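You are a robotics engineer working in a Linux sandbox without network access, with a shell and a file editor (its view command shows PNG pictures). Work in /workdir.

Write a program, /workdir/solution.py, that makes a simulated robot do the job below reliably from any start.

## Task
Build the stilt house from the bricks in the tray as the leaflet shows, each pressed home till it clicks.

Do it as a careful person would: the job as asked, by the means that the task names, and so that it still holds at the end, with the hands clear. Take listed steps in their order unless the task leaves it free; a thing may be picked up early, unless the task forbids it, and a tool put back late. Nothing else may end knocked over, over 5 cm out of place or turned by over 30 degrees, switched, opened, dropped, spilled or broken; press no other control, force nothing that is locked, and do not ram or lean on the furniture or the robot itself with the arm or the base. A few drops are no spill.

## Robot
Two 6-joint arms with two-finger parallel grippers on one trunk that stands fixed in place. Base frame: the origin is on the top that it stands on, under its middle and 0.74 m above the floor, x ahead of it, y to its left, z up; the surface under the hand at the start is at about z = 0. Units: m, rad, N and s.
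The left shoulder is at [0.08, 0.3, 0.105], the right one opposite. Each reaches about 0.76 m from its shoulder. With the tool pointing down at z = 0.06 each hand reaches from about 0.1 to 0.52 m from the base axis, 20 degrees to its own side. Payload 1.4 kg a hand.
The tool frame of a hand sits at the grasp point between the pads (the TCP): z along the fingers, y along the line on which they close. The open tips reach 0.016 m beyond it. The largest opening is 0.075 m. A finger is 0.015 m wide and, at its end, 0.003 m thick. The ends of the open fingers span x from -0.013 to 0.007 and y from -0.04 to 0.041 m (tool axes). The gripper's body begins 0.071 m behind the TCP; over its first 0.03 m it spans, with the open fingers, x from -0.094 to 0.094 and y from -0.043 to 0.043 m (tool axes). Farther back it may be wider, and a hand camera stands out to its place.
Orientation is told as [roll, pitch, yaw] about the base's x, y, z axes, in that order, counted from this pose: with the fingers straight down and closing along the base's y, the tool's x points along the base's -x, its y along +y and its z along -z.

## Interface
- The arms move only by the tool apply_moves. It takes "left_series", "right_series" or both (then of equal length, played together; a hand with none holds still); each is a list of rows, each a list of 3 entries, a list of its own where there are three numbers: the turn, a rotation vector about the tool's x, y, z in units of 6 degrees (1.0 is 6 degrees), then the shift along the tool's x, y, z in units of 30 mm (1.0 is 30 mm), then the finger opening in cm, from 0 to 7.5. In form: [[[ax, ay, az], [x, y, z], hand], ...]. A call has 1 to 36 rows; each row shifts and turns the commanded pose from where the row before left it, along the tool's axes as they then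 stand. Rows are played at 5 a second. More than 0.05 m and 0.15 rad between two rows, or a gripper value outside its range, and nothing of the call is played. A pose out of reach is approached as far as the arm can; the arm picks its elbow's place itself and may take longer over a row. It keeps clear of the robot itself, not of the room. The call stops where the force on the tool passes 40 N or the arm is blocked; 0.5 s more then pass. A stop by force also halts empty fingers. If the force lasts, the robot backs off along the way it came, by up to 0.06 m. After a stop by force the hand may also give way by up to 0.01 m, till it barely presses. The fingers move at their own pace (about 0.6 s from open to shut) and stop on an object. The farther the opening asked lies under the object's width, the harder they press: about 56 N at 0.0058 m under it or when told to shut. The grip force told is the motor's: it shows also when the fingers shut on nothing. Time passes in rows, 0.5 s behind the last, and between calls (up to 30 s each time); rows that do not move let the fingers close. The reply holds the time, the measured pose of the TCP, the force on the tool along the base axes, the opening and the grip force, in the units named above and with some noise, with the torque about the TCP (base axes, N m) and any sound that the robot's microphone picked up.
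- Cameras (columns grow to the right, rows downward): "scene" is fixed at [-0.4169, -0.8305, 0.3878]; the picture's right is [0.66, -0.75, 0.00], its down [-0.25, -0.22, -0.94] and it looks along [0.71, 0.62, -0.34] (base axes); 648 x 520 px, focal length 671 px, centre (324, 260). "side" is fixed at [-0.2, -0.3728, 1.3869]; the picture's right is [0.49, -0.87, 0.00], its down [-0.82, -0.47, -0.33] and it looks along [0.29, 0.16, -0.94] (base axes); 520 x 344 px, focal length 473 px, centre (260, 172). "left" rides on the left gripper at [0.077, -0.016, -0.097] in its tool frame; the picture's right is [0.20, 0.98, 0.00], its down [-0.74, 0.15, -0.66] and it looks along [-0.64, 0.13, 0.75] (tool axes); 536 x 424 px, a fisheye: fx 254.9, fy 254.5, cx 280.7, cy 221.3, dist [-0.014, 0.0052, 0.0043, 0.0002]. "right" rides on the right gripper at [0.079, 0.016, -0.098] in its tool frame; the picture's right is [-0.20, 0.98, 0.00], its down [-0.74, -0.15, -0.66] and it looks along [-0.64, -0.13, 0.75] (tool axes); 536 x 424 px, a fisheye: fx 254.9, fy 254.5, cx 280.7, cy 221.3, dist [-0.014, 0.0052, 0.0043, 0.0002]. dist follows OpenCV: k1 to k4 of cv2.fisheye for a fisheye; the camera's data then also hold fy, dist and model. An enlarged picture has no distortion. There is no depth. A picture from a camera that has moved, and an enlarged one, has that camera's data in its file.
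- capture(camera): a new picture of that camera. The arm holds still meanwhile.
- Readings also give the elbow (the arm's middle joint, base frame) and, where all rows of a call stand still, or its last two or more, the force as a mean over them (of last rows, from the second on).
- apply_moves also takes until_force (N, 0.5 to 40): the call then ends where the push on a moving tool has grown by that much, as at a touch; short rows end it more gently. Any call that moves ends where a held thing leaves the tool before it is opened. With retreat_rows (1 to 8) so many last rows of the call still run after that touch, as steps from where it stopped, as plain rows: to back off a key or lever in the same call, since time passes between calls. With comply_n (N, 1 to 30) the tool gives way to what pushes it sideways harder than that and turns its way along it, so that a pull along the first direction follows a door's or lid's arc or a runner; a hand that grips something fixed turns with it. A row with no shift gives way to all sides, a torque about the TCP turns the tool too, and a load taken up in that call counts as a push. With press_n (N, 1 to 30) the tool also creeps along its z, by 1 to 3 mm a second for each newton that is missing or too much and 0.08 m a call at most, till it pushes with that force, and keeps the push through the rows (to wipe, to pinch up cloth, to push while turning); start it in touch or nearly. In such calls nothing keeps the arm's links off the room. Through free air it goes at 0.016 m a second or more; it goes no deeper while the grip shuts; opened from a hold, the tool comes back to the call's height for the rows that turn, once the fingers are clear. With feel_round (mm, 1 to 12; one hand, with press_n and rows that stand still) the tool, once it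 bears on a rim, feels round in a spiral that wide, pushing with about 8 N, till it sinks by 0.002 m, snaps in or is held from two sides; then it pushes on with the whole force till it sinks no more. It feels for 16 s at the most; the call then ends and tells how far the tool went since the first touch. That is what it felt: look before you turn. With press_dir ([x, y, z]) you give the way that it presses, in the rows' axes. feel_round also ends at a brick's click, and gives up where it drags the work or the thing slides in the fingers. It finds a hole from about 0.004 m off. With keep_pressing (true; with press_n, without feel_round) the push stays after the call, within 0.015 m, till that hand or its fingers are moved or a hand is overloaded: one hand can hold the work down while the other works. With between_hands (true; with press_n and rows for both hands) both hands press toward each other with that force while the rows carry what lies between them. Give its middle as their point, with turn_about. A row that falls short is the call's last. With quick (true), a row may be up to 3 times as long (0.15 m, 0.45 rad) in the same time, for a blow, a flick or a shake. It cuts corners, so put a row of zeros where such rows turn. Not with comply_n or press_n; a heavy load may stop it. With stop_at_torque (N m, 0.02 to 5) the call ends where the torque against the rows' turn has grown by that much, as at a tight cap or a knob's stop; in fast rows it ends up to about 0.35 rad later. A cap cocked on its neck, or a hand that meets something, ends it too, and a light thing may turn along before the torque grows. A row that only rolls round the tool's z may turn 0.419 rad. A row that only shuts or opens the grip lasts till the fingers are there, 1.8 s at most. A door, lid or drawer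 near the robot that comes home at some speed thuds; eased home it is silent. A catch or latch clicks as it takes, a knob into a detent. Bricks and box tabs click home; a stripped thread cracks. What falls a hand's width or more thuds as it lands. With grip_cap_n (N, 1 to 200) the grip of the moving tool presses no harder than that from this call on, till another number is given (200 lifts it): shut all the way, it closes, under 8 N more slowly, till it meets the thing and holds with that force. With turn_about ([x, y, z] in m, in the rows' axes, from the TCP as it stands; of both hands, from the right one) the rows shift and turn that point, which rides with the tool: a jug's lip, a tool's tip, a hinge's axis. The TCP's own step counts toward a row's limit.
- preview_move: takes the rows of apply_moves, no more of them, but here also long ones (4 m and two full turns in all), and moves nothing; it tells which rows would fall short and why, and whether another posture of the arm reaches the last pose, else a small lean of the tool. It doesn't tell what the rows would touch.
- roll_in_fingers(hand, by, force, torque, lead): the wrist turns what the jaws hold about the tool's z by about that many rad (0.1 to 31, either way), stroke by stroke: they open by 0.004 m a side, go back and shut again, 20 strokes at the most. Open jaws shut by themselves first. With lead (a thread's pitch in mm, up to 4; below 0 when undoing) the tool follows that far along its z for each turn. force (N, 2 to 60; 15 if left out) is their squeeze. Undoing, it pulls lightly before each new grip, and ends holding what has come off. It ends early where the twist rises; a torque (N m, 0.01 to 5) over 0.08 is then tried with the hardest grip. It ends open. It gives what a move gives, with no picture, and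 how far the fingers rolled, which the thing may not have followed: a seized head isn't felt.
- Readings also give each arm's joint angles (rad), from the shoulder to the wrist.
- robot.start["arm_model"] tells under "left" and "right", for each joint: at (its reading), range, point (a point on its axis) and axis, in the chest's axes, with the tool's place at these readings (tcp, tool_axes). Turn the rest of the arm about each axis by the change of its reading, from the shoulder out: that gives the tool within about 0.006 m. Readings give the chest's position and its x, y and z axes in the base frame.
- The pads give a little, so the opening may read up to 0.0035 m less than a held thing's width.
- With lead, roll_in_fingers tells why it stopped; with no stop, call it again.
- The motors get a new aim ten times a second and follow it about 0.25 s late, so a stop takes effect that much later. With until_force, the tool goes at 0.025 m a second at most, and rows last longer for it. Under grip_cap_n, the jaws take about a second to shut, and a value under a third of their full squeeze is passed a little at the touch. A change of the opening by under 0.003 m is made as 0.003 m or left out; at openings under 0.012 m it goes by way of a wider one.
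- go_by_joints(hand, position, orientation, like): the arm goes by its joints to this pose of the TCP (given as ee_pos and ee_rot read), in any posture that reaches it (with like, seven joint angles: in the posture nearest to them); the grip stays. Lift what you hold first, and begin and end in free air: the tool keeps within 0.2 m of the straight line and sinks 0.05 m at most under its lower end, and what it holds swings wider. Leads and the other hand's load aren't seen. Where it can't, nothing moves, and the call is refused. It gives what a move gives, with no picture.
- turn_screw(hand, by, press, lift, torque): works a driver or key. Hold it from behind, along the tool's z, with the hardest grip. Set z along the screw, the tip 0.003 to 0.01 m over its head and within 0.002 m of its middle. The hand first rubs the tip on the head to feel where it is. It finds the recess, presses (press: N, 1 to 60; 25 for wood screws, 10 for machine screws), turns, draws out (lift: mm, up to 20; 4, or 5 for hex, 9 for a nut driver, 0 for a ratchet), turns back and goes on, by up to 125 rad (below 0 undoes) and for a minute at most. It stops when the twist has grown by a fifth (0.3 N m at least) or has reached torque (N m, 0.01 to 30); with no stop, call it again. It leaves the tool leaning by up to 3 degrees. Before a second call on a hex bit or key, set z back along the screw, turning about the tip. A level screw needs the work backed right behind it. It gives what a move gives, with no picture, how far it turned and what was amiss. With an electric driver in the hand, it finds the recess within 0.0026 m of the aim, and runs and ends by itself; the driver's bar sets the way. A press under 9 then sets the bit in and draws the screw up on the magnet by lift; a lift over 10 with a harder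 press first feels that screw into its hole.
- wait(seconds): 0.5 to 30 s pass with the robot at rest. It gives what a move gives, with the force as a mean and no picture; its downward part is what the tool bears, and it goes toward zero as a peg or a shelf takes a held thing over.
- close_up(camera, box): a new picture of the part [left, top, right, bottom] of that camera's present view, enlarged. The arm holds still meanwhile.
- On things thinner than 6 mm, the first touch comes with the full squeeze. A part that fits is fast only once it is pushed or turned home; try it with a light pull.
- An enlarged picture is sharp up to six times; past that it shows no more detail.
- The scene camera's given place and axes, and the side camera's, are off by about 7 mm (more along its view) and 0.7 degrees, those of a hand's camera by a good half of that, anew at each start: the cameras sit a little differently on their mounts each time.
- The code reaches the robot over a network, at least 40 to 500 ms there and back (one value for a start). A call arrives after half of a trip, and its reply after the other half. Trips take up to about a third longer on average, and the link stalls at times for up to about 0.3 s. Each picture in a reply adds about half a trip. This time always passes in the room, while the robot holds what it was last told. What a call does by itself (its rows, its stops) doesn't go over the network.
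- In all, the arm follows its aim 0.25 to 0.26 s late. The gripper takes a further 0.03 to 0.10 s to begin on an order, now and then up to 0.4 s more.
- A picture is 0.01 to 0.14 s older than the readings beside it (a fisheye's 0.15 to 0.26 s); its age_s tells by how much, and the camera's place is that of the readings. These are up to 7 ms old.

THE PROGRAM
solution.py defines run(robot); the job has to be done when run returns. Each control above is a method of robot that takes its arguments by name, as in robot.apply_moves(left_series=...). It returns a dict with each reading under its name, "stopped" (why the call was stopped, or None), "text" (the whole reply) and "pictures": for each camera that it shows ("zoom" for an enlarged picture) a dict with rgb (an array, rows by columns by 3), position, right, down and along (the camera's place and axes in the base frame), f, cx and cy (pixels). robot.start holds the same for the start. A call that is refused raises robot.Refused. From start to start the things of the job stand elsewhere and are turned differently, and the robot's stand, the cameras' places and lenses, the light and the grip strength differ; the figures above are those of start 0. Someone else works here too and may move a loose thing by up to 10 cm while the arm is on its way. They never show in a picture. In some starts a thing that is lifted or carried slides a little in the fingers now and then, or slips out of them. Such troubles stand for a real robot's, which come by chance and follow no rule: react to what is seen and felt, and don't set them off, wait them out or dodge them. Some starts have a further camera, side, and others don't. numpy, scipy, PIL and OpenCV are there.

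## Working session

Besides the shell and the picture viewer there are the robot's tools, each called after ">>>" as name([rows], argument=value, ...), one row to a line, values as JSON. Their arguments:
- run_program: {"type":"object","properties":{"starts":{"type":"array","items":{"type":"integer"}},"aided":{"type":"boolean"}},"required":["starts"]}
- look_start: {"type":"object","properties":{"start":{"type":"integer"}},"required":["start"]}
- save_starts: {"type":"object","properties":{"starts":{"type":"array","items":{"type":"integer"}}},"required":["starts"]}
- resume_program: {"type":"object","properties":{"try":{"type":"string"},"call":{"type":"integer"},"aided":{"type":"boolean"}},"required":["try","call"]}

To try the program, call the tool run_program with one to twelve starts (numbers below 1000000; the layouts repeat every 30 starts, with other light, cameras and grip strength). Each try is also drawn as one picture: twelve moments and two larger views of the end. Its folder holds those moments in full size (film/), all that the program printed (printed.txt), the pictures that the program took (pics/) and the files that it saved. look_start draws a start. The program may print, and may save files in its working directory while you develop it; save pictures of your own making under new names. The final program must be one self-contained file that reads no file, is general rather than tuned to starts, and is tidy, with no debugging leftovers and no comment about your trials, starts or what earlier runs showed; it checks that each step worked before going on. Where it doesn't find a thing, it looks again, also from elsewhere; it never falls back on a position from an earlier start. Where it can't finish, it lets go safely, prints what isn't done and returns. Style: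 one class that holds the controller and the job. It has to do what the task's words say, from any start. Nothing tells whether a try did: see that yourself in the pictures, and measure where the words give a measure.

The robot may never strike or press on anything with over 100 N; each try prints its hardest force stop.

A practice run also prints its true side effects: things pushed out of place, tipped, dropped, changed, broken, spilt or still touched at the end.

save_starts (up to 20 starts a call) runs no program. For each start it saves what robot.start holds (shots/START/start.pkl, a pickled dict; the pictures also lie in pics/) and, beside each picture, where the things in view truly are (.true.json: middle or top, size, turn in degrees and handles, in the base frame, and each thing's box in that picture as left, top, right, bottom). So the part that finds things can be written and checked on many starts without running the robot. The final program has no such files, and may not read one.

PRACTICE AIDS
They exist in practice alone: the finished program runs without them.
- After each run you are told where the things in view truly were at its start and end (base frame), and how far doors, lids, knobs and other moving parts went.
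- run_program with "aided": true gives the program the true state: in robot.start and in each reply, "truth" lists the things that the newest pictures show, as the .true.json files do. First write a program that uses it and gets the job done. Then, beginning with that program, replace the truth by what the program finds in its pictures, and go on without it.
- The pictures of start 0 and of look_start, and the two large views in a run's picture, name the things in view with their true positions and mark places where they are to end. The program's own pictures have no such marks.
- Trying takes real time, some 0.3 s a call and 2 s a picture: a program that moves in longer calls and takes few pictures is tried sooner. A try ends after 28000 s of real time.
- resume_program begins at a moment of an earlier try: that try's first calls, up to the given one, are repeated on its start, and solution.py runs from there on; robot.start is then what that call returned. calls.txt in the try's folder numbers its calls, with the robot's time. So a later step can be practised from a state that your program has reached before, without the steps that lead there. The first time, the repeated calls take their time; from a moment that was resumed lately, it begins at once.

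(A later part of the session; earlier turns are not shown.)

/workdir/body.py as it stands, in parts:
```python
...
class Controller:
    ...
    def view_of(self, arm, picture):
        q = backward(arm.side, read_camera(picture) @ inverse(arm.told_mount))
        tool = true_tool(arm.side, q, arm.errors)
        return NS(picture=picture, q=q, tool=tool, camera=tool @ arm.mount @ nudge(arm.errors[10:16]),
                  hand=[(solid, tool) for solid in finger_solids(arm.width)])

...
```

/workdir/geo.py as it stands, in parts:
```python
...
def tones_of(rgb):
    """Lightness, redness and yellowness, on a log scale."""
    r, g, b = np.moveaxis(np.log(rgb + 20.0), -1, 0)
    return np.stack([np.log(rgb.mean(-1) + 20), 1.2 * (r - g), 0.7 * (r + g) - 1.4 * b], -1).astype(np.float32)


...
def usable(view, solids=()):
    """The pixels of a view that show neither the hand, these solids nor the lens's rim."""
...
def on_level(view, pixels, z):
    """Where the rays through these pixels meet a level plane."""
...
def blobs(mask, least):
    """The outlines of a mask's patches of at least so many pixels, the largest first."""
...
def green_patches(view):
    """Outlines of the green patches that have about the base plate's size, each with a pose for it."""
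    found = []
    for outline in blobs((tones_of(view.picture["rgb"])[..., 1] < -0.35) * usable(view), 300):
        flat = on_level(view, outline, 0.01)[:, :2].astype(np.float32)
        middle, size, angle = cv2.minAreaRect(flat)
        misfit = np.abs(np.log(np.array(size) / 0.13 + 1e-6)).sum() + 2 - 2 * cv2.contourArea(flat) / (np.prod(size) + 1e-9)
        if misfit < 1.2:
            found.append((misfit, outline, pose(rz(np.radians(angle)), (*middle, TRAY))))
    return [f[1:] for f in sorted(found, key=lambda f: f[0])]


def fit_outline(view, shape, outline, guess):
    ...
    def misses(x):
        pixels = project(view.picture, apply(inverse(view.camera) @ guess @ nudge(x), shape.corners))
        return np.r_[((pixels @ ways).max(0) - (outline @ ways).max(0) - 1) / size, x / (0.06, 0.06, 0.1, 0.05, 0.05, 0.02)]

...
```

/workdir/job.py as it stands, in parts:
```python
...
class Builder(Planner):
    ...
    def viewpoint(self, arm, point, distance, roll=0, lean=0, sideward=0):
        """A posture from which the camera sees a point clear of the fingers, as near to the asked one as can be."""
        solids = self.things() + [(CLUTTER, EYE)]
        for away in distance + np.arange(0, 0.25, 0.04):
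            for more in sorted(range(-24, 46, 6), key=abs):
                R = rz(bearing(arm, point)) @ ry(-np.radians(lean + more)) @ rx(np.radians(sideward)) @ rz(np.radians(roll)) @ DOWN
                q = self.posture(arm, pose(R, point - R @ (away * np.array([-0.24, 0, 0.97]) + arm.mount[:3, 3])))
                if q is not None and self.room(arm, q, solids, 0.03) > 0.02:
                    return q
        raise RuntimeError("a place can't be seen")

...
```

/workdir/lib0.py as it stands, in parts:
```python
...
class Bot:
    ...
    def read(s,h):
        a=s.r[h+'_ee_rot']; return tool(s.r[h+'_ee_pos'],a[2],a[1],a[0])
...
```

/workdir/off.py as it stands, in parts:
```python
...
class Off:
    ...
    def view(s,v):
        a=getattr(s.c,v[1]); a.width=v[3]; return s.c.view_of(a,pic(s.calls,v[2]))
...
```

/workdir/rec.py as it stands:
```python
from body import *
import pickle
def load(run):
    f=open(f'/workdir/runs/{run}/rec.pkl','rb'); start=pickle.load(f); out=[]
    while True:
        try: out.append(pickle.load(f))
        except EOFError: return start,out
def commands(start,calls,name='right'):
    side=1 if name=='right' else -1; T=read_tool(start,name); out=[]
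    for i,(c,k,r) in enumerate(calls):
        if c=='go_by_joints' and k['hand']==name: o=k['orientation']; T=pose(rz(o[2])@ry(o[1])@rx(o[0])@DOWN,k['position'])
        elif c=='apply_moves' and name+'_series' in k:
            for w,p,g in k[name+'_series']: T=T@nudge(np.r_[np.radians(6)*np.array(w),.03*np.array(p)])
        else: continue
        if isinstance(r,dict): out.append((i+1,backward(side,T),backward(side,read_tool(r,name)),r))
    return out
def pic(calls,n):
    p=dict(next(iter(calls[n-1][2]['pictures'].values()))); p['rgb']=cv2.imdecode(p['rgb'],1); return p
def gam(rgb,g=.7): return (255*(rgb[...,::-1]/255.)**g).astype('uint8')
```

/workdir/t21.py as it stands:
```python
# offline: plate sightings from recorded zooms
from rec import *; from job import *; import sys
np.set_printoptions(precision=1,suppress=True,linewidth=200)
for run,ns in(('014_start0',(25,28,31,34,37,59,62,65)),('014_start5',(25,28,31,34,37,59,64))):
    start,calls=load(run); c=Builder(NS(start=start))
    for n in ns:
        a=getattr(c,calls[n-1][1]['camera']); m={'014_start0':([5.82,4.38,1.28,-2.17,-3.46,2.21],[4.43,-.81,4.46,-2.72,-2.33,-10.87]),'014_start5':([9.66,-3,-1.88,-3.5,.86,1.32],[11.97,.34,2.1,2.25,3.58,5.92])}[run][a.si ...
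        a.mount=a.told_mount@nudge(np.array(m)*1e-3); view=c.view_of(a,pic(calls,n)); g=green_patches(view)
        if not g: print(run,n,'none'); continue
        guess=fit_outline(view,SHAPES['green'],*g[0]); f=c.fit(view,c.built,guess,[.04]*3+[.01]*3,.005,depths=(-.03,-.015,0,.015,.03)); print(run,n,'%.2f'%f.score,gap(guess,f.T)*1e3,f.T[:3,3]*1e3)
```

View /workdir/v/a.jpg

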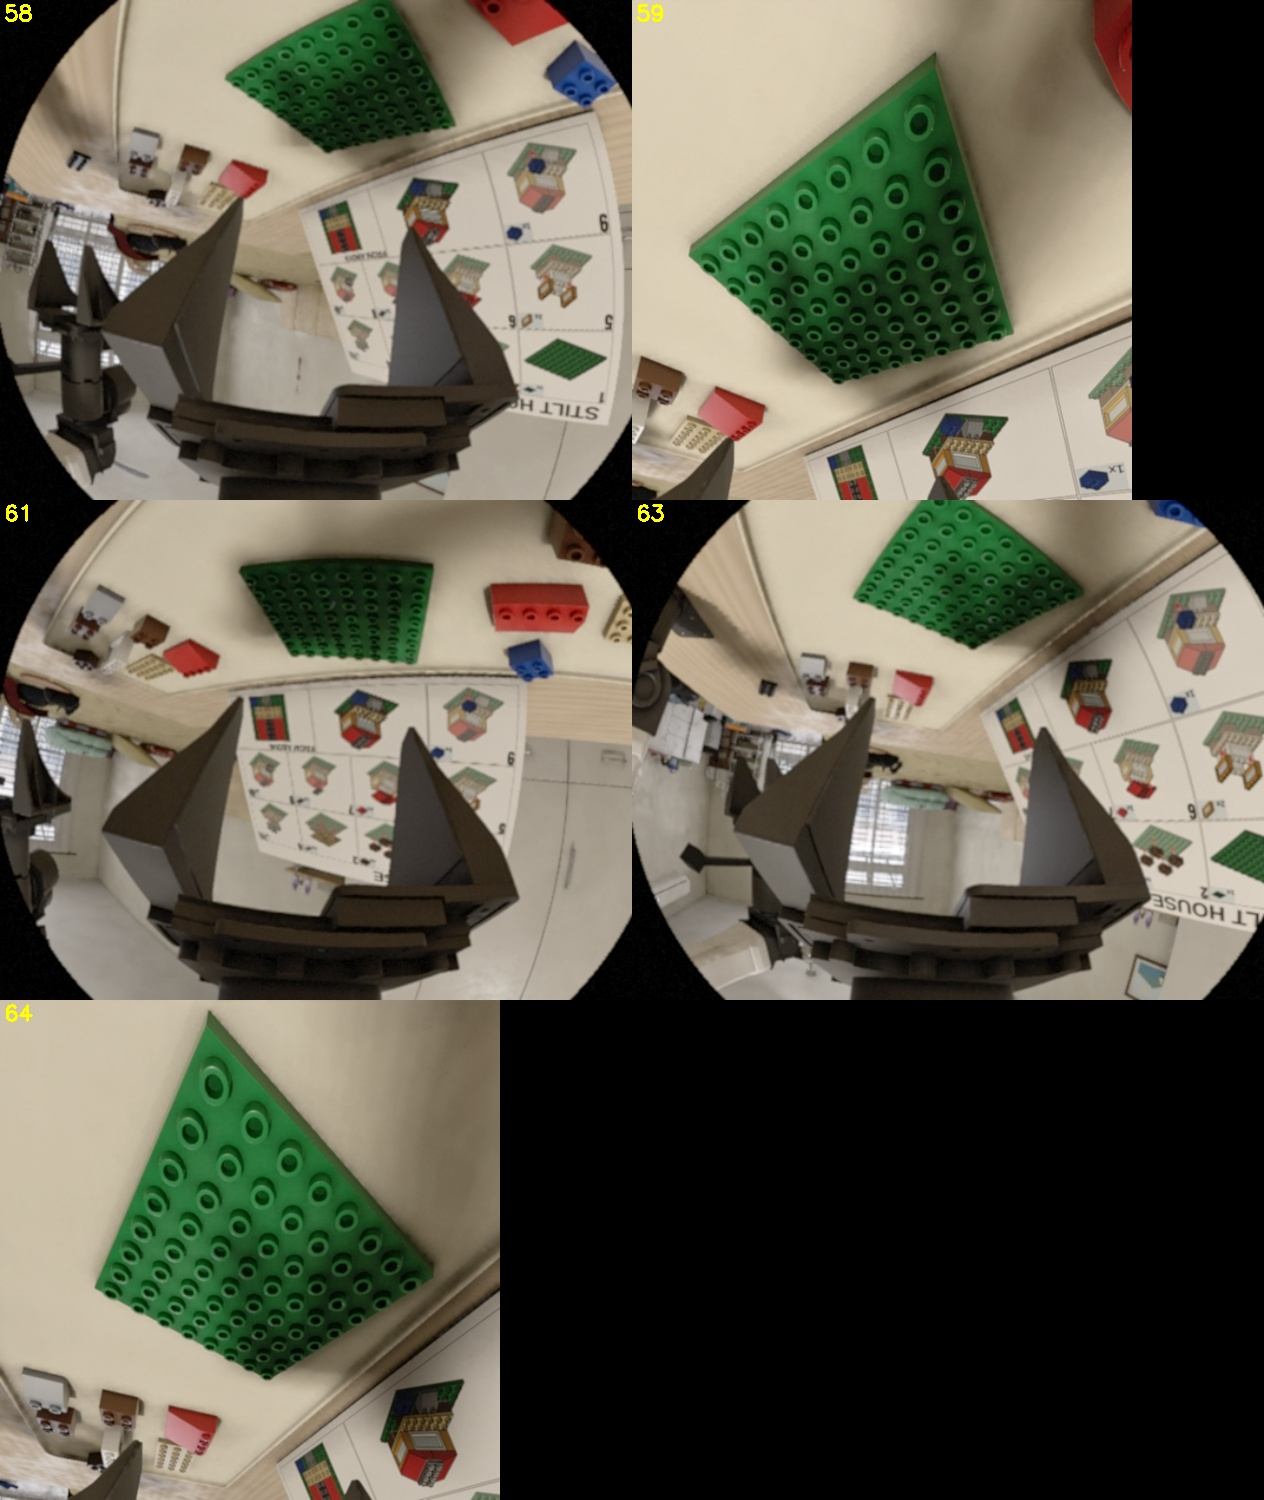

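```bash
cd /workdir && sed -i 's/np.array(\[-0.24, 0, 0.97\])/np.array([-0.29, 0, 0.957])/' job.py && python3 - <<'EOF'
from rec import *; from job import *
start,calls=load('014_start5'); c=Builder(NS(start=start)); v=c.view_of(c.left,pic(calls,61))
m=(tones_of(v.picture['rgb'])[...,1]<-.35)*usable(v)
for o in blobs(m,300):
    flat=on_level(v,o,.01)[:,:2].astype(np.float32); print(cv2.contourArea(o),cv2.minAreaRect(flat),cv2.contourArea(flat))
print(v.picture['rgb'][70:130:10,280],tones_of(v.picture['rgb'])[70:130:10,280,1])
EOF
cat > lg.sh <<'EOF'
#!/bin/bash
# lg.sh run [pattern] : compact log
cut -c1-${W:-190} /workdir/runs/$1/log.txt | grep -v "${X:-blob\|locate\|at grip\|width\| lag \|sight}" | sed 's/array(//g; s/np.float64//g; s/\[ */[/g; s/  */ /g' | grep "${2:-.}"
EOF
chmod +x lg.sh
```

```text
4630.5 ((0.34178483486175537, -0.2037663459777832), (0.10832960158586502, 0.10930223762989044), 71.6324234008789) 0.006034457212158895
[[ 4 12  4]
 [ 3 13  3]
 [13 25 10]
 [ 0  4  0]
 [ 8 16  7]
 [ 9 32  8]] [-0.34521848 -0.433216   -0.37218592 -0.21878587 -0.3015773  -0.7007375 ]
```

```bash
cd /workdir && python3 - <<'EOF'
s=open('geo.py').read()
s=s.replace('''    found = []
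    for outline in blobs((tones_of(view.picture["rgb"])[..., 1] < -0.35) * usable(view), 300):''','''    found, tones = [], tones_of(cv2.GaussianBlur(view.picture["rgb"], (0, 0), 0.8))
    for outline in blobs((tones[..., 1] < -0.2) * (tones[..., 2] > -0.45) * usable(view), 300):''')
s=s.replace("(outline @ ways).max(0) - 1) / size","(outline @ ways).max(0) - 0.7) / size")
open('geo.py','w').write(s)
EOF
python3 t21.py
```

```text
014_start0 25 0.68 [ 3.9 -4.4  0.5 -0.1  0.2  1.1] [ 323.6 -201.2    0.6]
014_start0 28 0.62 [-5.5 -6.7  1.9 -0.2  0.5  2.1] [ 326.2 -196.8    2.4]
014_start0 31 0.62 [-9.6 -5.9 -4.3 -0.7  0.7  0.5] [ 325.7 -206.     5. ]
014_start0 34 0.69 [-4.9  3.6  0.4  0.4  0.5  0.4] [ 321.9 -201.6    2.2]
014_start0 37 0.69 [ -1.5 -20.2  -0.2   0.1   0.1   2.2] [ 321.1 -201.7   -0. ]
014_start0 59 0.67 [-20.6  21.    2.9   1.    0.8   0.4] [ 309.6 -203.4    1.4]
014_start0 62 0.63 [-16.8   9.5  -4.9   0.2   0.5   0.5] [ 314.5 -205.9    2.7]
014_start0 65 0.65 [-11.6  23.5   9.6   0.4  -0.2   0.5] [ 310.2 -201.1    2.7]
014_start5 25 0.62 [-4.6 -2.8  0.3 -0.1  0.3  0.8] [ 360.9 -224.9    0.7]
014_start5 28 0.56 [ 5.4 -5.4 -0.5 -0.2 -0.1  1.8] [ 358.5 -226.6   -0.3]
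014_start5 31 0.53 [-7.  -3.5 -6.  -1.3  0.8  1. ] [ 363.8 -225.7    7.7]
014_start5 34 0.64 [-4.4  6.2 -0.6  0.3  0.5  0.9] [ 367.5 -226.5    5.4]
014_start5 37 0.64 [-12.4 -58.3  -0.5  -0.7   0.3   3.2] [ 361.5 -226.6    0. ]
014_start5 59 0.54 [-10.7   8.9  -4.6   0.9   0.9   1.2] [ 361.4 -216.6  -12.3]
014_start5 64 0.53 [-8.6 11.7  6.6  0.9  0.5  0.6] [ 362.1 -215.9   -9.9]
```

>>> run_program(starts=[0,5,8])

```text
start 0: the program ran to its end; ended at 508 s after 408 calls; force stops 0; side effects: none; picture: runs/015_start0/film.png
truly, at the start (base frame, m): green base plate middle [0.324, -0.205, 0.009], turned 77.0 degrees; brown two-by-two brick middle [0.226, -0.62, 0.012], turned 90.0 degrees; brown two-by-two brick middle [0.189, -0.429, 0.016], turned -92.0 degrees; brown two-by-two brick middle [0.252, -0.016, 0.016], turned 84.0 degrees; brown two-by-two brick middle [0.252, -0.554, 0.016], turned -5.0 degrees; beige three-by-six building plate middle [0.317, -0.492, 0.009], turned 92.0 degrees; beige three-by-six building plate middle [0.353, 0.087, 0.009], turned 78.0 degrees; white one-by-four window frame middle [0.203, 0.049, 0.025], turned 159.0 degrees; white one-by-four window frame middle [0.205, -0.365, 0.025], turned -104.0 degrees; yellow one-by-four window frame middle [0.259, 0.198, 0.021], turned -50.0 degrees; yellow one-by-four window frame middle [0.387, -0.014, 0.025], turned 72.0 degrees; red three-by-four sloped brick middle [0.318, -0.387, 0.016], turned -177.0 degrees; red three-by-four sloped brick middle [0.318, -0.038, 0.016], turned 3.0 degrees; black two-by-four building plate middle [0.081, -0.537, 0.005], turned -162.0 degrees; grey two-by-two sloped brick middle [0.377, -0.525, 0.016], turned 14.0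 degrees; blue two-by-two brick middle [0.233, 0.12, 0.016], turned 104.0 degrees
truly, at the end (base frame, m): green base plate middle [0.322, -0.205, 0.009], turned 77.0 degrees; brown two-by-two brick middle [0.376, -0.185, 0.022], turned -103.0 degrees; brown two-by-two brick middle [0.299, -0.233, 0.022], turned -13.0 degrees; brown two-by-two brick middle [0.313, -0.171, 0.022], turned 77.0 degrees; brown two-by-two brick middle [0.361, -0.247, 0.022], turned 77.0 degrees; beige three-by-six building plate middle [0.343, -0.186, 0.035], turned 167.0 degrees; beige three-by-six building plate middle [0.353, 0.087, 0.009], turned 78.0 degrees; white one-by-four window frame middle [0.203, 0.049, 0.025], turned 159.0 degrees; white one-by-four window frame middle [0.205, -0.365, 0.025], turned -104.0 degrees; yellow one-by-four window frame middle [0.259, 0.198, 0.021], turned -50.0 degrees; yellow one-by-four window frame middle [0.387, -0.014, 0.025], turned 72.0 degrees; red three-by-four sloped brick middle [0.378, -0.371, 0.016], turned -167.0 degrees; red three-by-four sloped brick middle [0.318, -0.038, 0.016], turned 3.0 degrees; black two-by-four building plate middle [0.081, -0.537, 0.005], turned -162.0 degrees; grey two-by-two sloped brick middle [0.377, -0.525, 0.016], turned 14.0 degrees; blue two-by-two brick middle [0.233, 0.12, 0.016], turned 103.0 degrees

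start 5: the program ran to its end; ended at 455 s after 338 calls; force stops 0; side effects: none; picture: runs/015_start5/film.png
truly, at the start (base frame, m): green base plate middle [0.367, -0.234, 0.009], turned -107.0 degrees; brown two-by-two brick middle [0.279, -0.609, 0.016], turned -46.0 degrees; brown two-by-two brick middle [0.239, -0.479, 0.016], turned -92.0 degrees; brown two-by-two brick middle [0.292, -0.068, 0.016], turned 84.0 degrees; brown two-by-two brick middle [0.3, -0.422, 0.016], turned 92.0 degrees; beige three-by-six building plate middle [0.367, -0.542, 0.009], turned 92.0 degrees; beige three-by-six building plate middle [0.37, 0.021, 0.009], turned -89.0 degrees; white one-by-four window frame middle [0.02, -0.1, 0.021], turned 31.0 degrees; white one-by-four window frame middle [0.295, -0.496, 0.025], turned -89.0 degrees; yellow one-by-four window frame middle [0.38, 0.143, 0.021], turned -4.0 degrees; yellow one-by-four window frame middle [0.286, 0.055, 0.025], turned -172.0 degrees; red three-by-four sloped brick middle [0.368, -0.437, 0.016], turned -177.0 degrees; red three-by-four sloped brick middle [0.368, -0.088, 0.016], turned 3.0 degrees; black two-by-four building plate middle [0.129, -0.561, 0.005], turned -113.0 degrees; grey two-by-two sloped brick middle [0.239, -0.418, 0.016], turned 91.0 degrees; blue two-by-two brick middle [0.431, -0.085, 0.016], turned 31.0 degrees
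truly, at the end (base frame, m): green base plate middle [0.365, -0.237, 0.009], turned -107.0 degrees; brown two-by-two brick middle [0.34, -0.263, 0.022], turned -17.0 degrees; brown two-by-two brick middle [0.359, -0.202, 0.022], turned -17.0 degrees; brown two-by-two brick middle [0.402, -0.282, 0.022], turned -17.0 degrees; brown two-by-two brick middle [0.42, -0.221, 0.022], turned 73.0 degrees; beige three-by-six building plate middle [0.387, -0.219, 0.035], turned 163.0 degrees; beige three-by-six building plate middle [0.373, -0.265, 0.035], turned 163.0 degrees; white one-by-four window frame middle [0.02, -0.1, 0.021], turned 31.0 degrees; white one-by-four window frame middle [0.418, -0.254, 0.058], turned 73.0 degrees; yellow one-by-four window frame middle [0.38, 0.143, 0.021], turned -4.0 degrees; yellow one-by-four window frame middle [0.286, 0.055, 0.025], turned -172.0 degrees; red three-by-four sloped brick middle [0.368, -0.437, 0.016], turned -177.0 degrees; red three-by-four sloped brick middle [0.368, -0.088, 0.016], turned 3.0 degrees; black two-by-four building plate middle [0.129, -0.561, 0.005], turned -113.0 degrees; grey two-by-two sloped brick middle [0.239, -0.418, 0.016], turned 91.0 degrees; blue two-by-two brick middle [0.431, -0.085, 0.016], turned 31.0 degrees

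start 8: the program ran to its end; ended at 953 s after 593 calls; force stops 0; side effects: none; picture: runs/015_start8/film.png
truly, at the start (base frame, m): green base plate middle [0.348, -0.242, 0.009], turned -109.0 degrees; brown two-by-two brick middle [0.303, -0.573, 0.016], turned 92.0 degrees; brown two-by-two brick middle [0.239, -0.479, 0.016], turned -92.0 degrees; brown two-by-two brick middle [0.401, 0.049, 0.016], turned -81.0 degrees; brown two-by-two brick middle [0.426, -0.483, 0.016], turned -83.0 degrees; beige three-by-six building plate middle [0.367, -0.542, 0.009], turned 92.0 degrees; beige three-by-six building plate middle [0.363, -0.098, 0.009], turned 85.0 degrees; white one-by-four window frame middle [0.12, -0.02, 0.021], turned 138.0 degrees; white one-by-four window frame middle [0.295, -0.496, 0.025], turned -89.0 degrees; yellow one-by-four window frame middle [0.287, 0.009, 0.025], turned -117.0 degrees; yellow one-by-four window frame middle [0.231, 0.038, 0.025], turned 87.0 degrees; red three-by-four sloped brick middle [0.38, -0.419, 0.016], turned 100.0 degrees; red three-by-four sloped brick middle [0.353, 0.14, 0.012], turned -68.0 degrees; black two-by-four building plate middle [0.068, -0.589, 0.005], turned 138.0 degrees; grey two-by-two sloped brick middle [0.239, -0.418, 0.016], turned 91.0 degrees; blue two-by-two brick middle [0.431, -0.125, 0.016], turned -130.0 degrees
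truly, at the end (base frame, m): green base plate middle [0.344, -0.236, 0.009], turned -109.0 degrees; brown two-by-two brick middle [0.379, -0.282, 0.022], turned 71.0 degrees; brown two-by-two brick middle [0.4, -0.222, 0.022], turned -19.0 degrees; brown two-by-two brick middle [0.318, -0.261, 0.022], turned -109.0 degrees; brown two-by-two brick middle [0.339, -0.201, 0.022], turned -109.0 degrees; beige three-by-six building plate middle [0.367, -0.219, 0.035], turned 161.0 degrees; beige three-by-six building plate middle [0.351, -0.264, 0.035], turned -19.0 degrees; white one-by-four window frame middle [0.351, -0.239, 0.057], turned 71.0 degrees; white one-by-four window frame middle [0.397, -0.255, 0.057], turned 71.0 degrees; yellow one-by-four window frame middle [0.387, -0.209, 0.057], turned 161.0 degrees; yellow one-by-four window frame middle [0.361, -0.285, 0.057], turned -19.0 degrees; red three-by-four sloped brick middle [0.382, -0.224, 0.086], turned 71.0 degrees; red three-by-four sloped brick middle [0.353, 0.14, 0.012], turned -68.0 degrees; black two-by-four building plate middle [0.068, -0.589, 0.005], turned 138.0 degrees; grey two-by-two sloped brick middle [0.24, -0.418, 0.016], turned 91.0 degrees; blue two-by-two brick middle [0.432, -0.125, 0.016], turned -130.0 degrees
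```

```bash
cd /workdir; ./lg.sh 015_start8 "PLAN\|press\|SET\|TROU\|inspect\|Error\|END\|tray" | cut -c1-150
```

```text
 66 105 5 tray [344.56 -259.23] 0.19999999999999973
 112 162 15 PLAN brown ('right', 'direct', [256.73, -481.59]), (2.3), 'lean 0')
 138 208 16 press [6.19 -2.34 0. ] None [2.2, 0.0, 28.1] None
 140 213 16 press [58.07 22.4 0. ] click [-3.1, -0.3, 29.9] None
 146 219 16 inspect 0.66 0.62 [-1.72 0.53 -0.58 -0.12 -0.26 -0.21] house [-6.88 -0.34 1.8 5.55]
 146 219 16 SET brown True
 146 219 16 PLAN brown ('right', 'direct', [322.53, -576.7 ]), (2.3), 'lean 0')
 169 258 17 press [2.06 -0.53 0. ] None [2.4, 0.0, 28.4] None
 171 263 17 press [-25.38 58.84 0. ] click [-3.3, -0.6, 31.2] None
 177 269 18 inspect 0.64 0.61 [-5.41 -2.6 0.19 0.18 -0.06 -0.06] house [-13.47 0.46 1.95 5.27]
 177 269 18 SET brown True
 177 269 18 PLAN brown ('right', 'direct', [446.8 , -485.65]), (2.7), 'lean 14')
 203 312 19 press [2.22 6.47 -0. ] click, pop [-2.7, -1.6, 29.6] None
 209 319 19 inspect 0.58 0.55 [0.73 -7.95 2.83 -0.01 0.08 0.47] house [0.7 -0.91 0.7 4.51]
 209 319 19 SET brown True
 209 319 19 PLAN brown ('right', 'direct', [414.76, 43.71]), (2.8), 'lean 14')
 231 357 20 press [2.27 -1.49 0. ] click [-4.4, 0.3, 30.4] None
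 237 364 21 inspect 0.63 0.55 [-1.95 -3.98 1.95 0.3 0. 0.3 ] house [-1.99 -0.36 0.69 4.3 ]
 237 364 21 SET brown True
 237 364 21 PLAN beige ('right', 'direct', [384.66, -543.79]), (1.8), 'lean 0')
 260 404 22 press [30.34 -0.09 0. ] click [2.1, -1.0, 29.1] None
 266 411 22 inspect 0.58 0.56 [-3.78 -1.44 -1.44 0.18 -0.03 0.33] house [-2.23 -1.09 0.72 2.7 ]
 266 411 22 SET beige True
 266 411 22 PLAN beige ('right', 'direct', [377.98, -99.38]), (5.9), 'lean 0')
 275 426 23 TROUBLE the beige part isn't between the fingers None
 276 428 23 PLAN beige ('right', 'direct', [378.08, -98.75]), (5.9), 'lean 0')
 300 467 25 press [33.9 7.37 -0. ] None [2.1, -0.7, 29.1] None
 302 472 25 press [-59.7 61.14 0. ] click [-0.4, -1.2, 31.3] None
 308 479 25 inspect 0.60 0.58 [-3.19 -0.89 0.49 0.01 -0.08 0.09] house [8.43 -3.53 1.19 5. ]
 308 479 25 SET beige True
 308 479 25 PLAN white ('right', 'direct', [312.91, -497.76]), (2.0), 'lean 0')
 329 518 27 press [-2.6 -6.93 0. ] None [-0.7, 3.6, 28.8] None
 331 523 27 press [-92.56 -1.75 -0. ] None [-4.8, 3.9, 31.5] None
 333 528 27 press [-31.34 20.76 -0. ] click [-5.1, 3.4, 31.3] None
 339 534 27 inspect 0.49 0.53 [0.45 2.94 0.98 -0.07 0.01 0.1 ] house [7.98 -1.32 1.18 5.83]
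 339 534 27 SET white True
 339 534 27 PLAN white ('right', 'direct', [131.44, -23.44]), (2.4), 'lean 14')
 361 571 29 press [2.08 19.43 -0. ] pop [-2.5, -0.4, 29.7] None
 363 576 29 press [75.24 19.44 0. ] click [-7.4, -1.7, 32.6] None
 369 583 30 inspect 0.46 0.52 [2.87 -1.55 -1.21 0.07 0.06 -0.04] house [-0.05 -1.71 2.12 5.31]
 369 583 30 SET white True
 369 583 30 PLAN yellow ('right', 'direct', [301.85, 6.57]), (2.2), 'lean 14')
 389 619 31 press [1.12 2.77 -0. ] None [-3.9, -0.9, 28.8] None
 398 633 31 press [2.41 8.04 -0. ] click [-5.2, -0.3, 29.3] None
 404 640 32 inspect 0.51 0.46 [-3.78 2.04 -0.31 -0.16 -0.16 -0.09] house [-6.26 -1.92 -6.3 4.36]
 404 640 32 SET yellow True
 404 640 32 PLAN yellow ('right', 'direct', [245.04, 35.77]), (2.5), 'lean 14')
 433 692 33 press [2.16 17.35 -0. ] click [-4.6, -0.3, 28.8] None
 439 699 34 inspect 0.53 0.51 [0.1 4.56 0.72 -0.13 -0.06 -0.12] house [-1.43 -0.91 1.68 4.56]
 439 699 34 SET yellow True
 439 699 34 PLAN red ('right', 'direct', [399.93, -420.82]), (2.6), 'lean 0')
 460 738 35 press [2.3 3.36 -0. ] None [3.4, 2.2, 29.5] None
 462 744 35 press [89.73 47.67 -0. ] None [-1.7, 2.2, 32.6] None
 464 749 36 press [43.18 -2.24 0. ] None [-6.4, 3.6, 32.7] None
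 466 754 36 press [-7.18 -40.71 0. ] None [-3.5, 4.5, 32.3] None
 472 761 36 inspect 0.57 0.55 [-0.3 -0.63 0.74 0.32 -0.06 -0.37] house [-0.66 -1.23 1.55 5.02]
 476 771 36 press [0. 0. 0.] click [-0.6, 3.3, 28.1] None
 479 774 37 inspect 0.55 0.54 [-2.93 -2.5 0.7 0.35 -0.12 -0.52] house [-0.76 0.17 0.45 -0.07]
 479 774 37 SET red True
 479 774 37 PLAN red None
 506 820 38 PLAN red None
 534 862 40 PLAN red None
 562 905 42 PLAN red None
 593 953 45 END
```

```bash
cd /workdir && ./lg.sh 015_start0 "PLAN\|press\|SET\|TROU\|Error\|END\|tray" | cut -c1-130; ./lg.sh 015_start5 "PLAN\|press\|SET\|TROU\|Error\|END\|tray" | cut -c1-130
```

```text
 66 83 5 tray [279.06 -218.56] 0.7999999999999998
 113 124 14 PLAN brown ('right', 'direct', [215.91, -617.75]), (2.3), 'lean 0')
 135 159 15 press [5.63 -0.8 0. ] None [-0.8, 3.3, 28.3] None
 137 164 15 press [-33.63 -44.73 -0. ] None [-4.9, 2.7, 30.9] None
 139 168 16 press [-37.24 -13.27 -0. ] None [-4.0, 6.1, 31.5] None
 141 173 16 press [39.05 31.68 -0. ] None [-3.5, 3.1, 30.7] None
 151 186 16 press [0. 0. 0.] click [-3.5, 1.7, 29.7] None
 154 188 16 SET brown True
 154 188 16 PLAN brown ('right', 'direct', [241.44, -551.12]), (2.2), 'lean 0')
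 175 221 17 press [-0.3 1.66 0. ] None [0.2, 0.4, 27.7] None
 190 238 18 press [-0.36 0.68 0. ] None [1.2, -0.4, 29.2] None
 192 243 18 press [15.67 -36.69 -0. ] click [-4.9, -1.3, 30.9] None
 198 253 18 SET brown True
 198 253 19 PLAN brown ('right', 'direct', [244.41, -12.78]), (2.3), 'lean 0')
 219 280 20 press [0.01 -5.08 0. ] click [0.2, -0.7, 29.7] None
 225 285 20 SET brown True
 225 285 20 PLAN brown ('right', 'direct', [179.97, -427.12]), (2.5), 'lean 0')
 243 310 21 press [-0.45 2.11 0. ] None [1.0, -1.1, 30.4] None
 245 315 21 press [-19.88 -27.39 0. ] None [-2.7, -0.9, 31.0] None
 247 320 21 press [34.46 35.08 0. ] click [1.1, -2.3, 31.7] None
 253 329 21 SET brown True
 253 329 21 PLAN beige ('right', 'direct', [307.88, -489.58]), (1.6), 'lean 0')
 275 360 23 press [31.89 -1.75 0. ] click [0.2, -1.7, 28.9] None
 281 364 24 SET beige True
 281 364 24 PLAN beige None
 312 401 26 PLAN beige None
 343 435 29 PLAN beige None
 375 470 32 PLAN beige None
 408 508 36 END
 66 90 5 tray [346.41 -261.5 ] 3.0000000000000004
 116 137 16 PLAN brown ('right', 'direct', [297.47, -430.48]), (2.2), 'lean 0')
 134 166 17 press [0.92 1.6 -0. ] None [2.4, -2.2, 26.8] None
 136 171 17 press [-35.3 43.03 0. ] click [-4.9, -3.4, 29.7] None
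 142 176 17 SET brown True
 142 176 17 PLAN brown ('right', 'direct', [290.13, -76.45]), (2.2), 'lean 0')
 166 213 18 press [0.9 -7.84 0. ] click, pop [1.3, -2.6, 27.6] None
 172 218 19 SET brown True
 172 218 19 PLAN brown ('right', 'direct', [233.94, -486.89]), (2.2), 'lean 0')
 207 268 21 press [-8.07 -0.67 0. ] click, pop [2.0, -2.1, 29.4] None
 213 273 21 SET brown True
 213 273 21 PLAN brown ('right', 'direct', [269.65, -617.32]), (3.3), 'lean 14')
 239 312 22 press [-2.6 -0.48 0. ] None [-4.5, -1.4, 30.1] None
 241 317 22 press [43.35 12.93 0. ] click [-10.8, -2.3, 32.3] None
 247 322 23 SET brown True
 247 322 23 PLAN beige ('right', 'direct', [360.7 , -551.07]), (1.7), 'lean 0')
 269 354 24 press [31.43 1.34 -0. ] click [-0.3, -2.4, 28.2] None
 275 360 25 SET beige True
 275 360 25 PLAN beige ('right', 'direct', [366.79, 11.92]), (5.9), 'lean 0')
 299 397 26 press [32.68 -11.21 0. ] click [1.0, -0.7, 29.1] None
 305 402 27 SET beige True
 305 402 27 PLAN white ('right', 'direct', [289.8 , -503.82]), (1.9), 'lean 0')
 331 443 28 press [-0.7 -3.07 0. ] click, pop [-2.5, 1.4, 28.3] None
 337 448 28 SET white True
 337 448 29 PLAN white ('right', 'direct', [13.81, -102.71]), (2.0), 'lean 0')
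 337 448 29 TROUBLE there is no free way None
 337 448 29 PLAN white ('right', 'direct', [13.81, -102.71]), (2.0), 'lean 0')
 337 448 29 TROUBLE there is no free way None
 337 448 29 PLAN white ('right', 'direct', [13.81, -102.71]), (2.0), 'lean 0')
 337 448 29 TROUBLE there is no free way None
 337 448 30 PLAN white ('right', 'direct', [13.81, -102.71]), (2.0), 'lean 0')
 337 448 30 TROUBLE there is no free way None
 338 455 30 END
```

```bash
cd /workdir && python3 - <<'EOF'
from rec import *
for run in('015_start8','015_start5'):
    start,calls=load(run)
    for i,(c,k,r) in enumerate(calls):
        if isinstance(r,dict) and r.get('heard') and ('pop' in r['heard'] or 'press_n' not in k): print(run,i+1,c,list(k)[1:],[l for l in r['text'].split('\n') if 'heard' in l])
EOF
grep -n "pop" runs/015_start8/calls.txt | head -3
W=150 ./lg.sh 015_start8 | sed -n '/^ 312 \|^ 339 /,/^ 369 /p' | tail -14;  W=150 ./lg.sh 015_start0 | sed -n '/PLAN brown/,/SET/p' | head -22; W=150 ./lg.sh 015_start8 | sed -n '/^ 45[0-9] /,/^ 479 /p'
```

```text
015_start8 203 apply_moves ['press_n', 'press_dir'] ['heard: click, pop']
015_start8 206 apply_moves [] ['heard: click']
015_start8 361 apply_moves ['press_n', 'press_dir'] ['heard: pop']
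015_start5 166 apply_moves ['press_n', 'press_dir'] ['heard: click, pop']
015_start5 207 apply_moves ['press_n', 'press_dir'] ['heard: click, pop']
015_start5 211 apply_moves [] ['heard: click']
015_start5 331 apply_moves ['press_n', 'press_dir'] ['heard: click, pop']
 339 534 27 inspect 0.49 0.53 [0.45 2.94 0.98 -0.07 0.01 0.1 ] house [7.98 -1.32 1.18 5.83]
 339 534 27 SET white True
 339 534 27 STEP 8
 339 534 27 PLAN white ('right', 'direct', [131.44, -23.44]), (2.4), 'lean 14')
 351 553 28 measure 0.47 0.54 off [3.22 14.15 0.59 -5.11 5.91 26.21] slid [-9.53 -1.77 -0.45 -0.66] house [-7.87 0.69 0.43 0.03]
 354 558 29 measure 0.46 0.53 off [0.36 -2.03 -7.7 -2.11 0.09 7.51] slid [-8.79 -1.68 -0.46 -0.89] house [5.37 -0.88 -0.46 -0.11]
 357 562 29 measure 0.46 0.53 off [1.87 5.34 -2.15 -0.91 2.34 4.27] slid [-9.56 -1.77 -0.49 -0.78] house [-0.21 -0.44 0.19 -0.08]
 360 566 29 measure 0.48 0.53 off [3.68 -0.64 -1.53 -0.15 -0.02 3.36] slid [-8.66 -1.77 -0.52 -0.77] house [1.86 0.19 0.23 -0.05]
 361 571 29 press [2.08 19.43 -0. ] pop [-2.5, -0.4, 29.7] None
 362 571 29 measure 0.43 0.51 off [-46.19 -11.94 -2.76 1.67 -0.88 -0.56] slid [8.93 -2.68 -0.84 0.42] house [-2.3 1.75 -2.45 -5. ]
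 363 576 29 press [75.24 19.44 0. ] click [-7.4, -1.7, 32.6] None
 364 576 29 measure 0.46 0.52 off [1.74 -5.41 -7.62 0.27 -0.19 0.03] slid [5.65 -1.7 -0.47 -0.88] house [2.07 -0.33 -0.07 0.09]
 369 583 30 inspect 0.46 0.52 [2.87 -1.55 -1.21 0.07 0.06 -0.04] house [-0.05 -1.71 2.12 5.31]
 113 124 14 PLAN brown ('right', 'direct', [215.91, -617.75]), (2.3), 'lean 0')
 128 149 15 measure 0.40 0.60 off [-7.09 -4.48 -0.79 8.05 5.13 46.9 ] slid [-4.78 -0.07 -0.19 -0.41] house [2.49 -0.34 0.25 0.22]
 131 152 15 measure 0.43 0.58 off [-2.58 -2.68 -0.24 0.85 -2.62 6.71] slid [-12.26 -0.11 -0.18 0.94] house [-2.68 0.97 0.58 -0.6 ]
 134 156 15 measure 0.43 0.58 off [1.67 -2.37 -2.61 -0.18 -0.71 2.78] slid [-13.88 -0.15 -0.2 1. ] house [-1.89 0.3 -0.28 -0.04]
 135 159 15 press [5.63 -0.8 0. ] None [-0.8, 3.3, 28.3] None
 136 159 15 measure 0.37 0.57 off [15.6 20.75 1.1 -0.24 -0.71 -0.68] slid [-13.79 -0.04 -0.2 0.84] house [-5.75 1.43 -0.23 -3.68]
 137 164 15 press [-33.63 -44.73 -0. ] None [-4.9, 2.7, 30.9] None
 138 164 16 measure 0.37 0.56 off [8.98 3.2 1.63 -0.2 -0.72 -0.89] slid [-11.1 -0.03 -0.18 0.73] house [-1.79 0.4 0.6 -2.8 ]
 139 168 16 press [-37.24 -13.27 -0. ] None [-4.0, 6.1, 31.5] None
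 140 168 16 measure 0.37 0.55 off [-15.75 -12.78 2.98 -0.15 -1.15 -1.13] slid [-0.31 -0.2 -0.2 0.77] house [-2.15 0.91 -1.34 -1.01]
 141 173 16 press [39.05 31.68 -0. ] None [-3.5, 3.1, 30.7] None
 142 173 16 measure 0.36 0.56 off [-9.08 -6.17 2.15 -0.21 -1.13 -1.09] slid [10.44 -0.21 -0.21 0.67] house [1.47 -0.37 -0.07 0.28]
 147 178 16 inspect 0.53 0.55 [-3.72 1.09 1.19 0.01 -0.1 0.03] house [3.1 -0.42 1.95 8.56]
 151 186 16 press [0. 0. 0.] click [-3.5, 1.7, 29.7] None
 154 188 16 inspect 0.59 0.58 [-2.29 1.74 0.7 -0.05 -0.23 -0.21] house [-0.88 -0.17 0.16 -0.25]
 154 188 16 SET brown True
 154 188 16 PLAN brown ('right', 'direct', [241.44, -551.12]), (2.2), 'lean 0')
 165 207 17 measure 0.57 0.66 off [-6.75 -1.02 -4.05 8.07 -7.46 48.01] slid [-24.31 0.93 -0.21 -1.84] house [6.15 -2.97 -0.32 0.98]
 168 210 17 measure 0.60 0.62 off [-2.18 0.88 3.41 0.87 -3.23 8.79] slid [-22.61 1.43 -0.06 -2.42] house [-4.69 1.66 0.94 -1.37]
 171 214 17 measure 0.61 0.61 off [3.74 -4.71 2.26 2.09 0.41 4.04] slid [-17.58 1.31 -0.09 -2.32] house [0.05 0.19 -0.14 0.46]
 174 217 17 measure 0.60 0.61 off [1.01 -3.89 4.07 0.5 -0.6 4.35] slid [-17.17 1.36 -0.08 -2.34] house [-0.01 0.16 -0.1 -0.06]
 175 221 17 press [-0.3 1.66 0. ] None [0.2, 0.4, 27.7] None
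 450 721 35 measure 0.56 0.54 off [4.64 -7.43 2.88 0.21 4.96 25.07] slid [1.14 -1.62 -0.61 -0.56] house [0.49 -0.57 0.74 -0.09]
 453 725 35 measure 0.54 0.52 off [-1.75 -7.9 2.58 2.97 0.29 6.82] slid [1.76 -1.62 -0.59 -0.6 ] house [0.83 0.81 0.81 -0.02]
 456 730 35 measure 0.57 0.54 off [-0.24 -6.06 -2.25 -1.24 -0.19 3.52] slid [1.76 -1.6 -0.57 -0.6 ] house [0.5 -0.1 0.11 0.03]
 459 734 35 measure 0.56 0.56 off [3.15 -2.03 1.5 0.46 -0.15 3.23] slid [2.23 -1.63 -0.57 -0.59] house [-1.63 -0.51 0.03 -0.44]
 460 738 35 press [2.3 3.36 -0. ] None [3.4, 2.2, 29.5] None
 461 738 35 measure 0.52 0.55 off [-63.23 -33.59 1.52 0.97 -0.37 1.72] slid [27.66 -1.81 -0.61 -1.4 ] house [-2.8 2.16 -1.57 -1.87]
 462 744 35 press [89.73 47.67 -0. ] None [-1.7, 2.2, 32.6] None
 463 744 36 measure 0.55 0.51 off [-13.22 0.69 -1.99 1.07 -0.45 0.65] slid [26.86 -1.93 -0.62 -1.3 ] house [1.23 0.14 -0.4 -3. ]
 464 749 36 press [43.18 -2.24 0. ] None [-6.4, 3.6, 32.7] None
 465 749 36 measure 0.56 0.47 off [1.97 11.16 -3.83 0.86 -0.43 0.15] slid [19.46 -1.76 -0.58 -1.14] house [0.18 -0.12 0.09 0.37]
 466 754 36 press [-7.18 -40.71 0. ] None [-3.5, 4.5, 32.3] None
 467 754 36 measure 0.54 0.49 off [5.04 -12.49 -4.28 0.91 -0.42 -0.35] slid [18.77 -1.82 -0.6 -1.06] house [-0.66 -0.16 0.41 -0.17]
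 472 761 36 inspect 0.57 0.55 [-0.3 -0.63 0.74 0.32 -0.06 -0.37] house [-0.66 -1.23 1.55 5.02]
 476 771 36 press [0. 0. 0.] click [-0.6, 3.3, 28.1] None
 479 774 37 inspect 0.55 0.54 [-2.93 -2.5 0.7 0.35 -0.12 -0.52] house [-0.76 0.17 0.45 -0.07]
```

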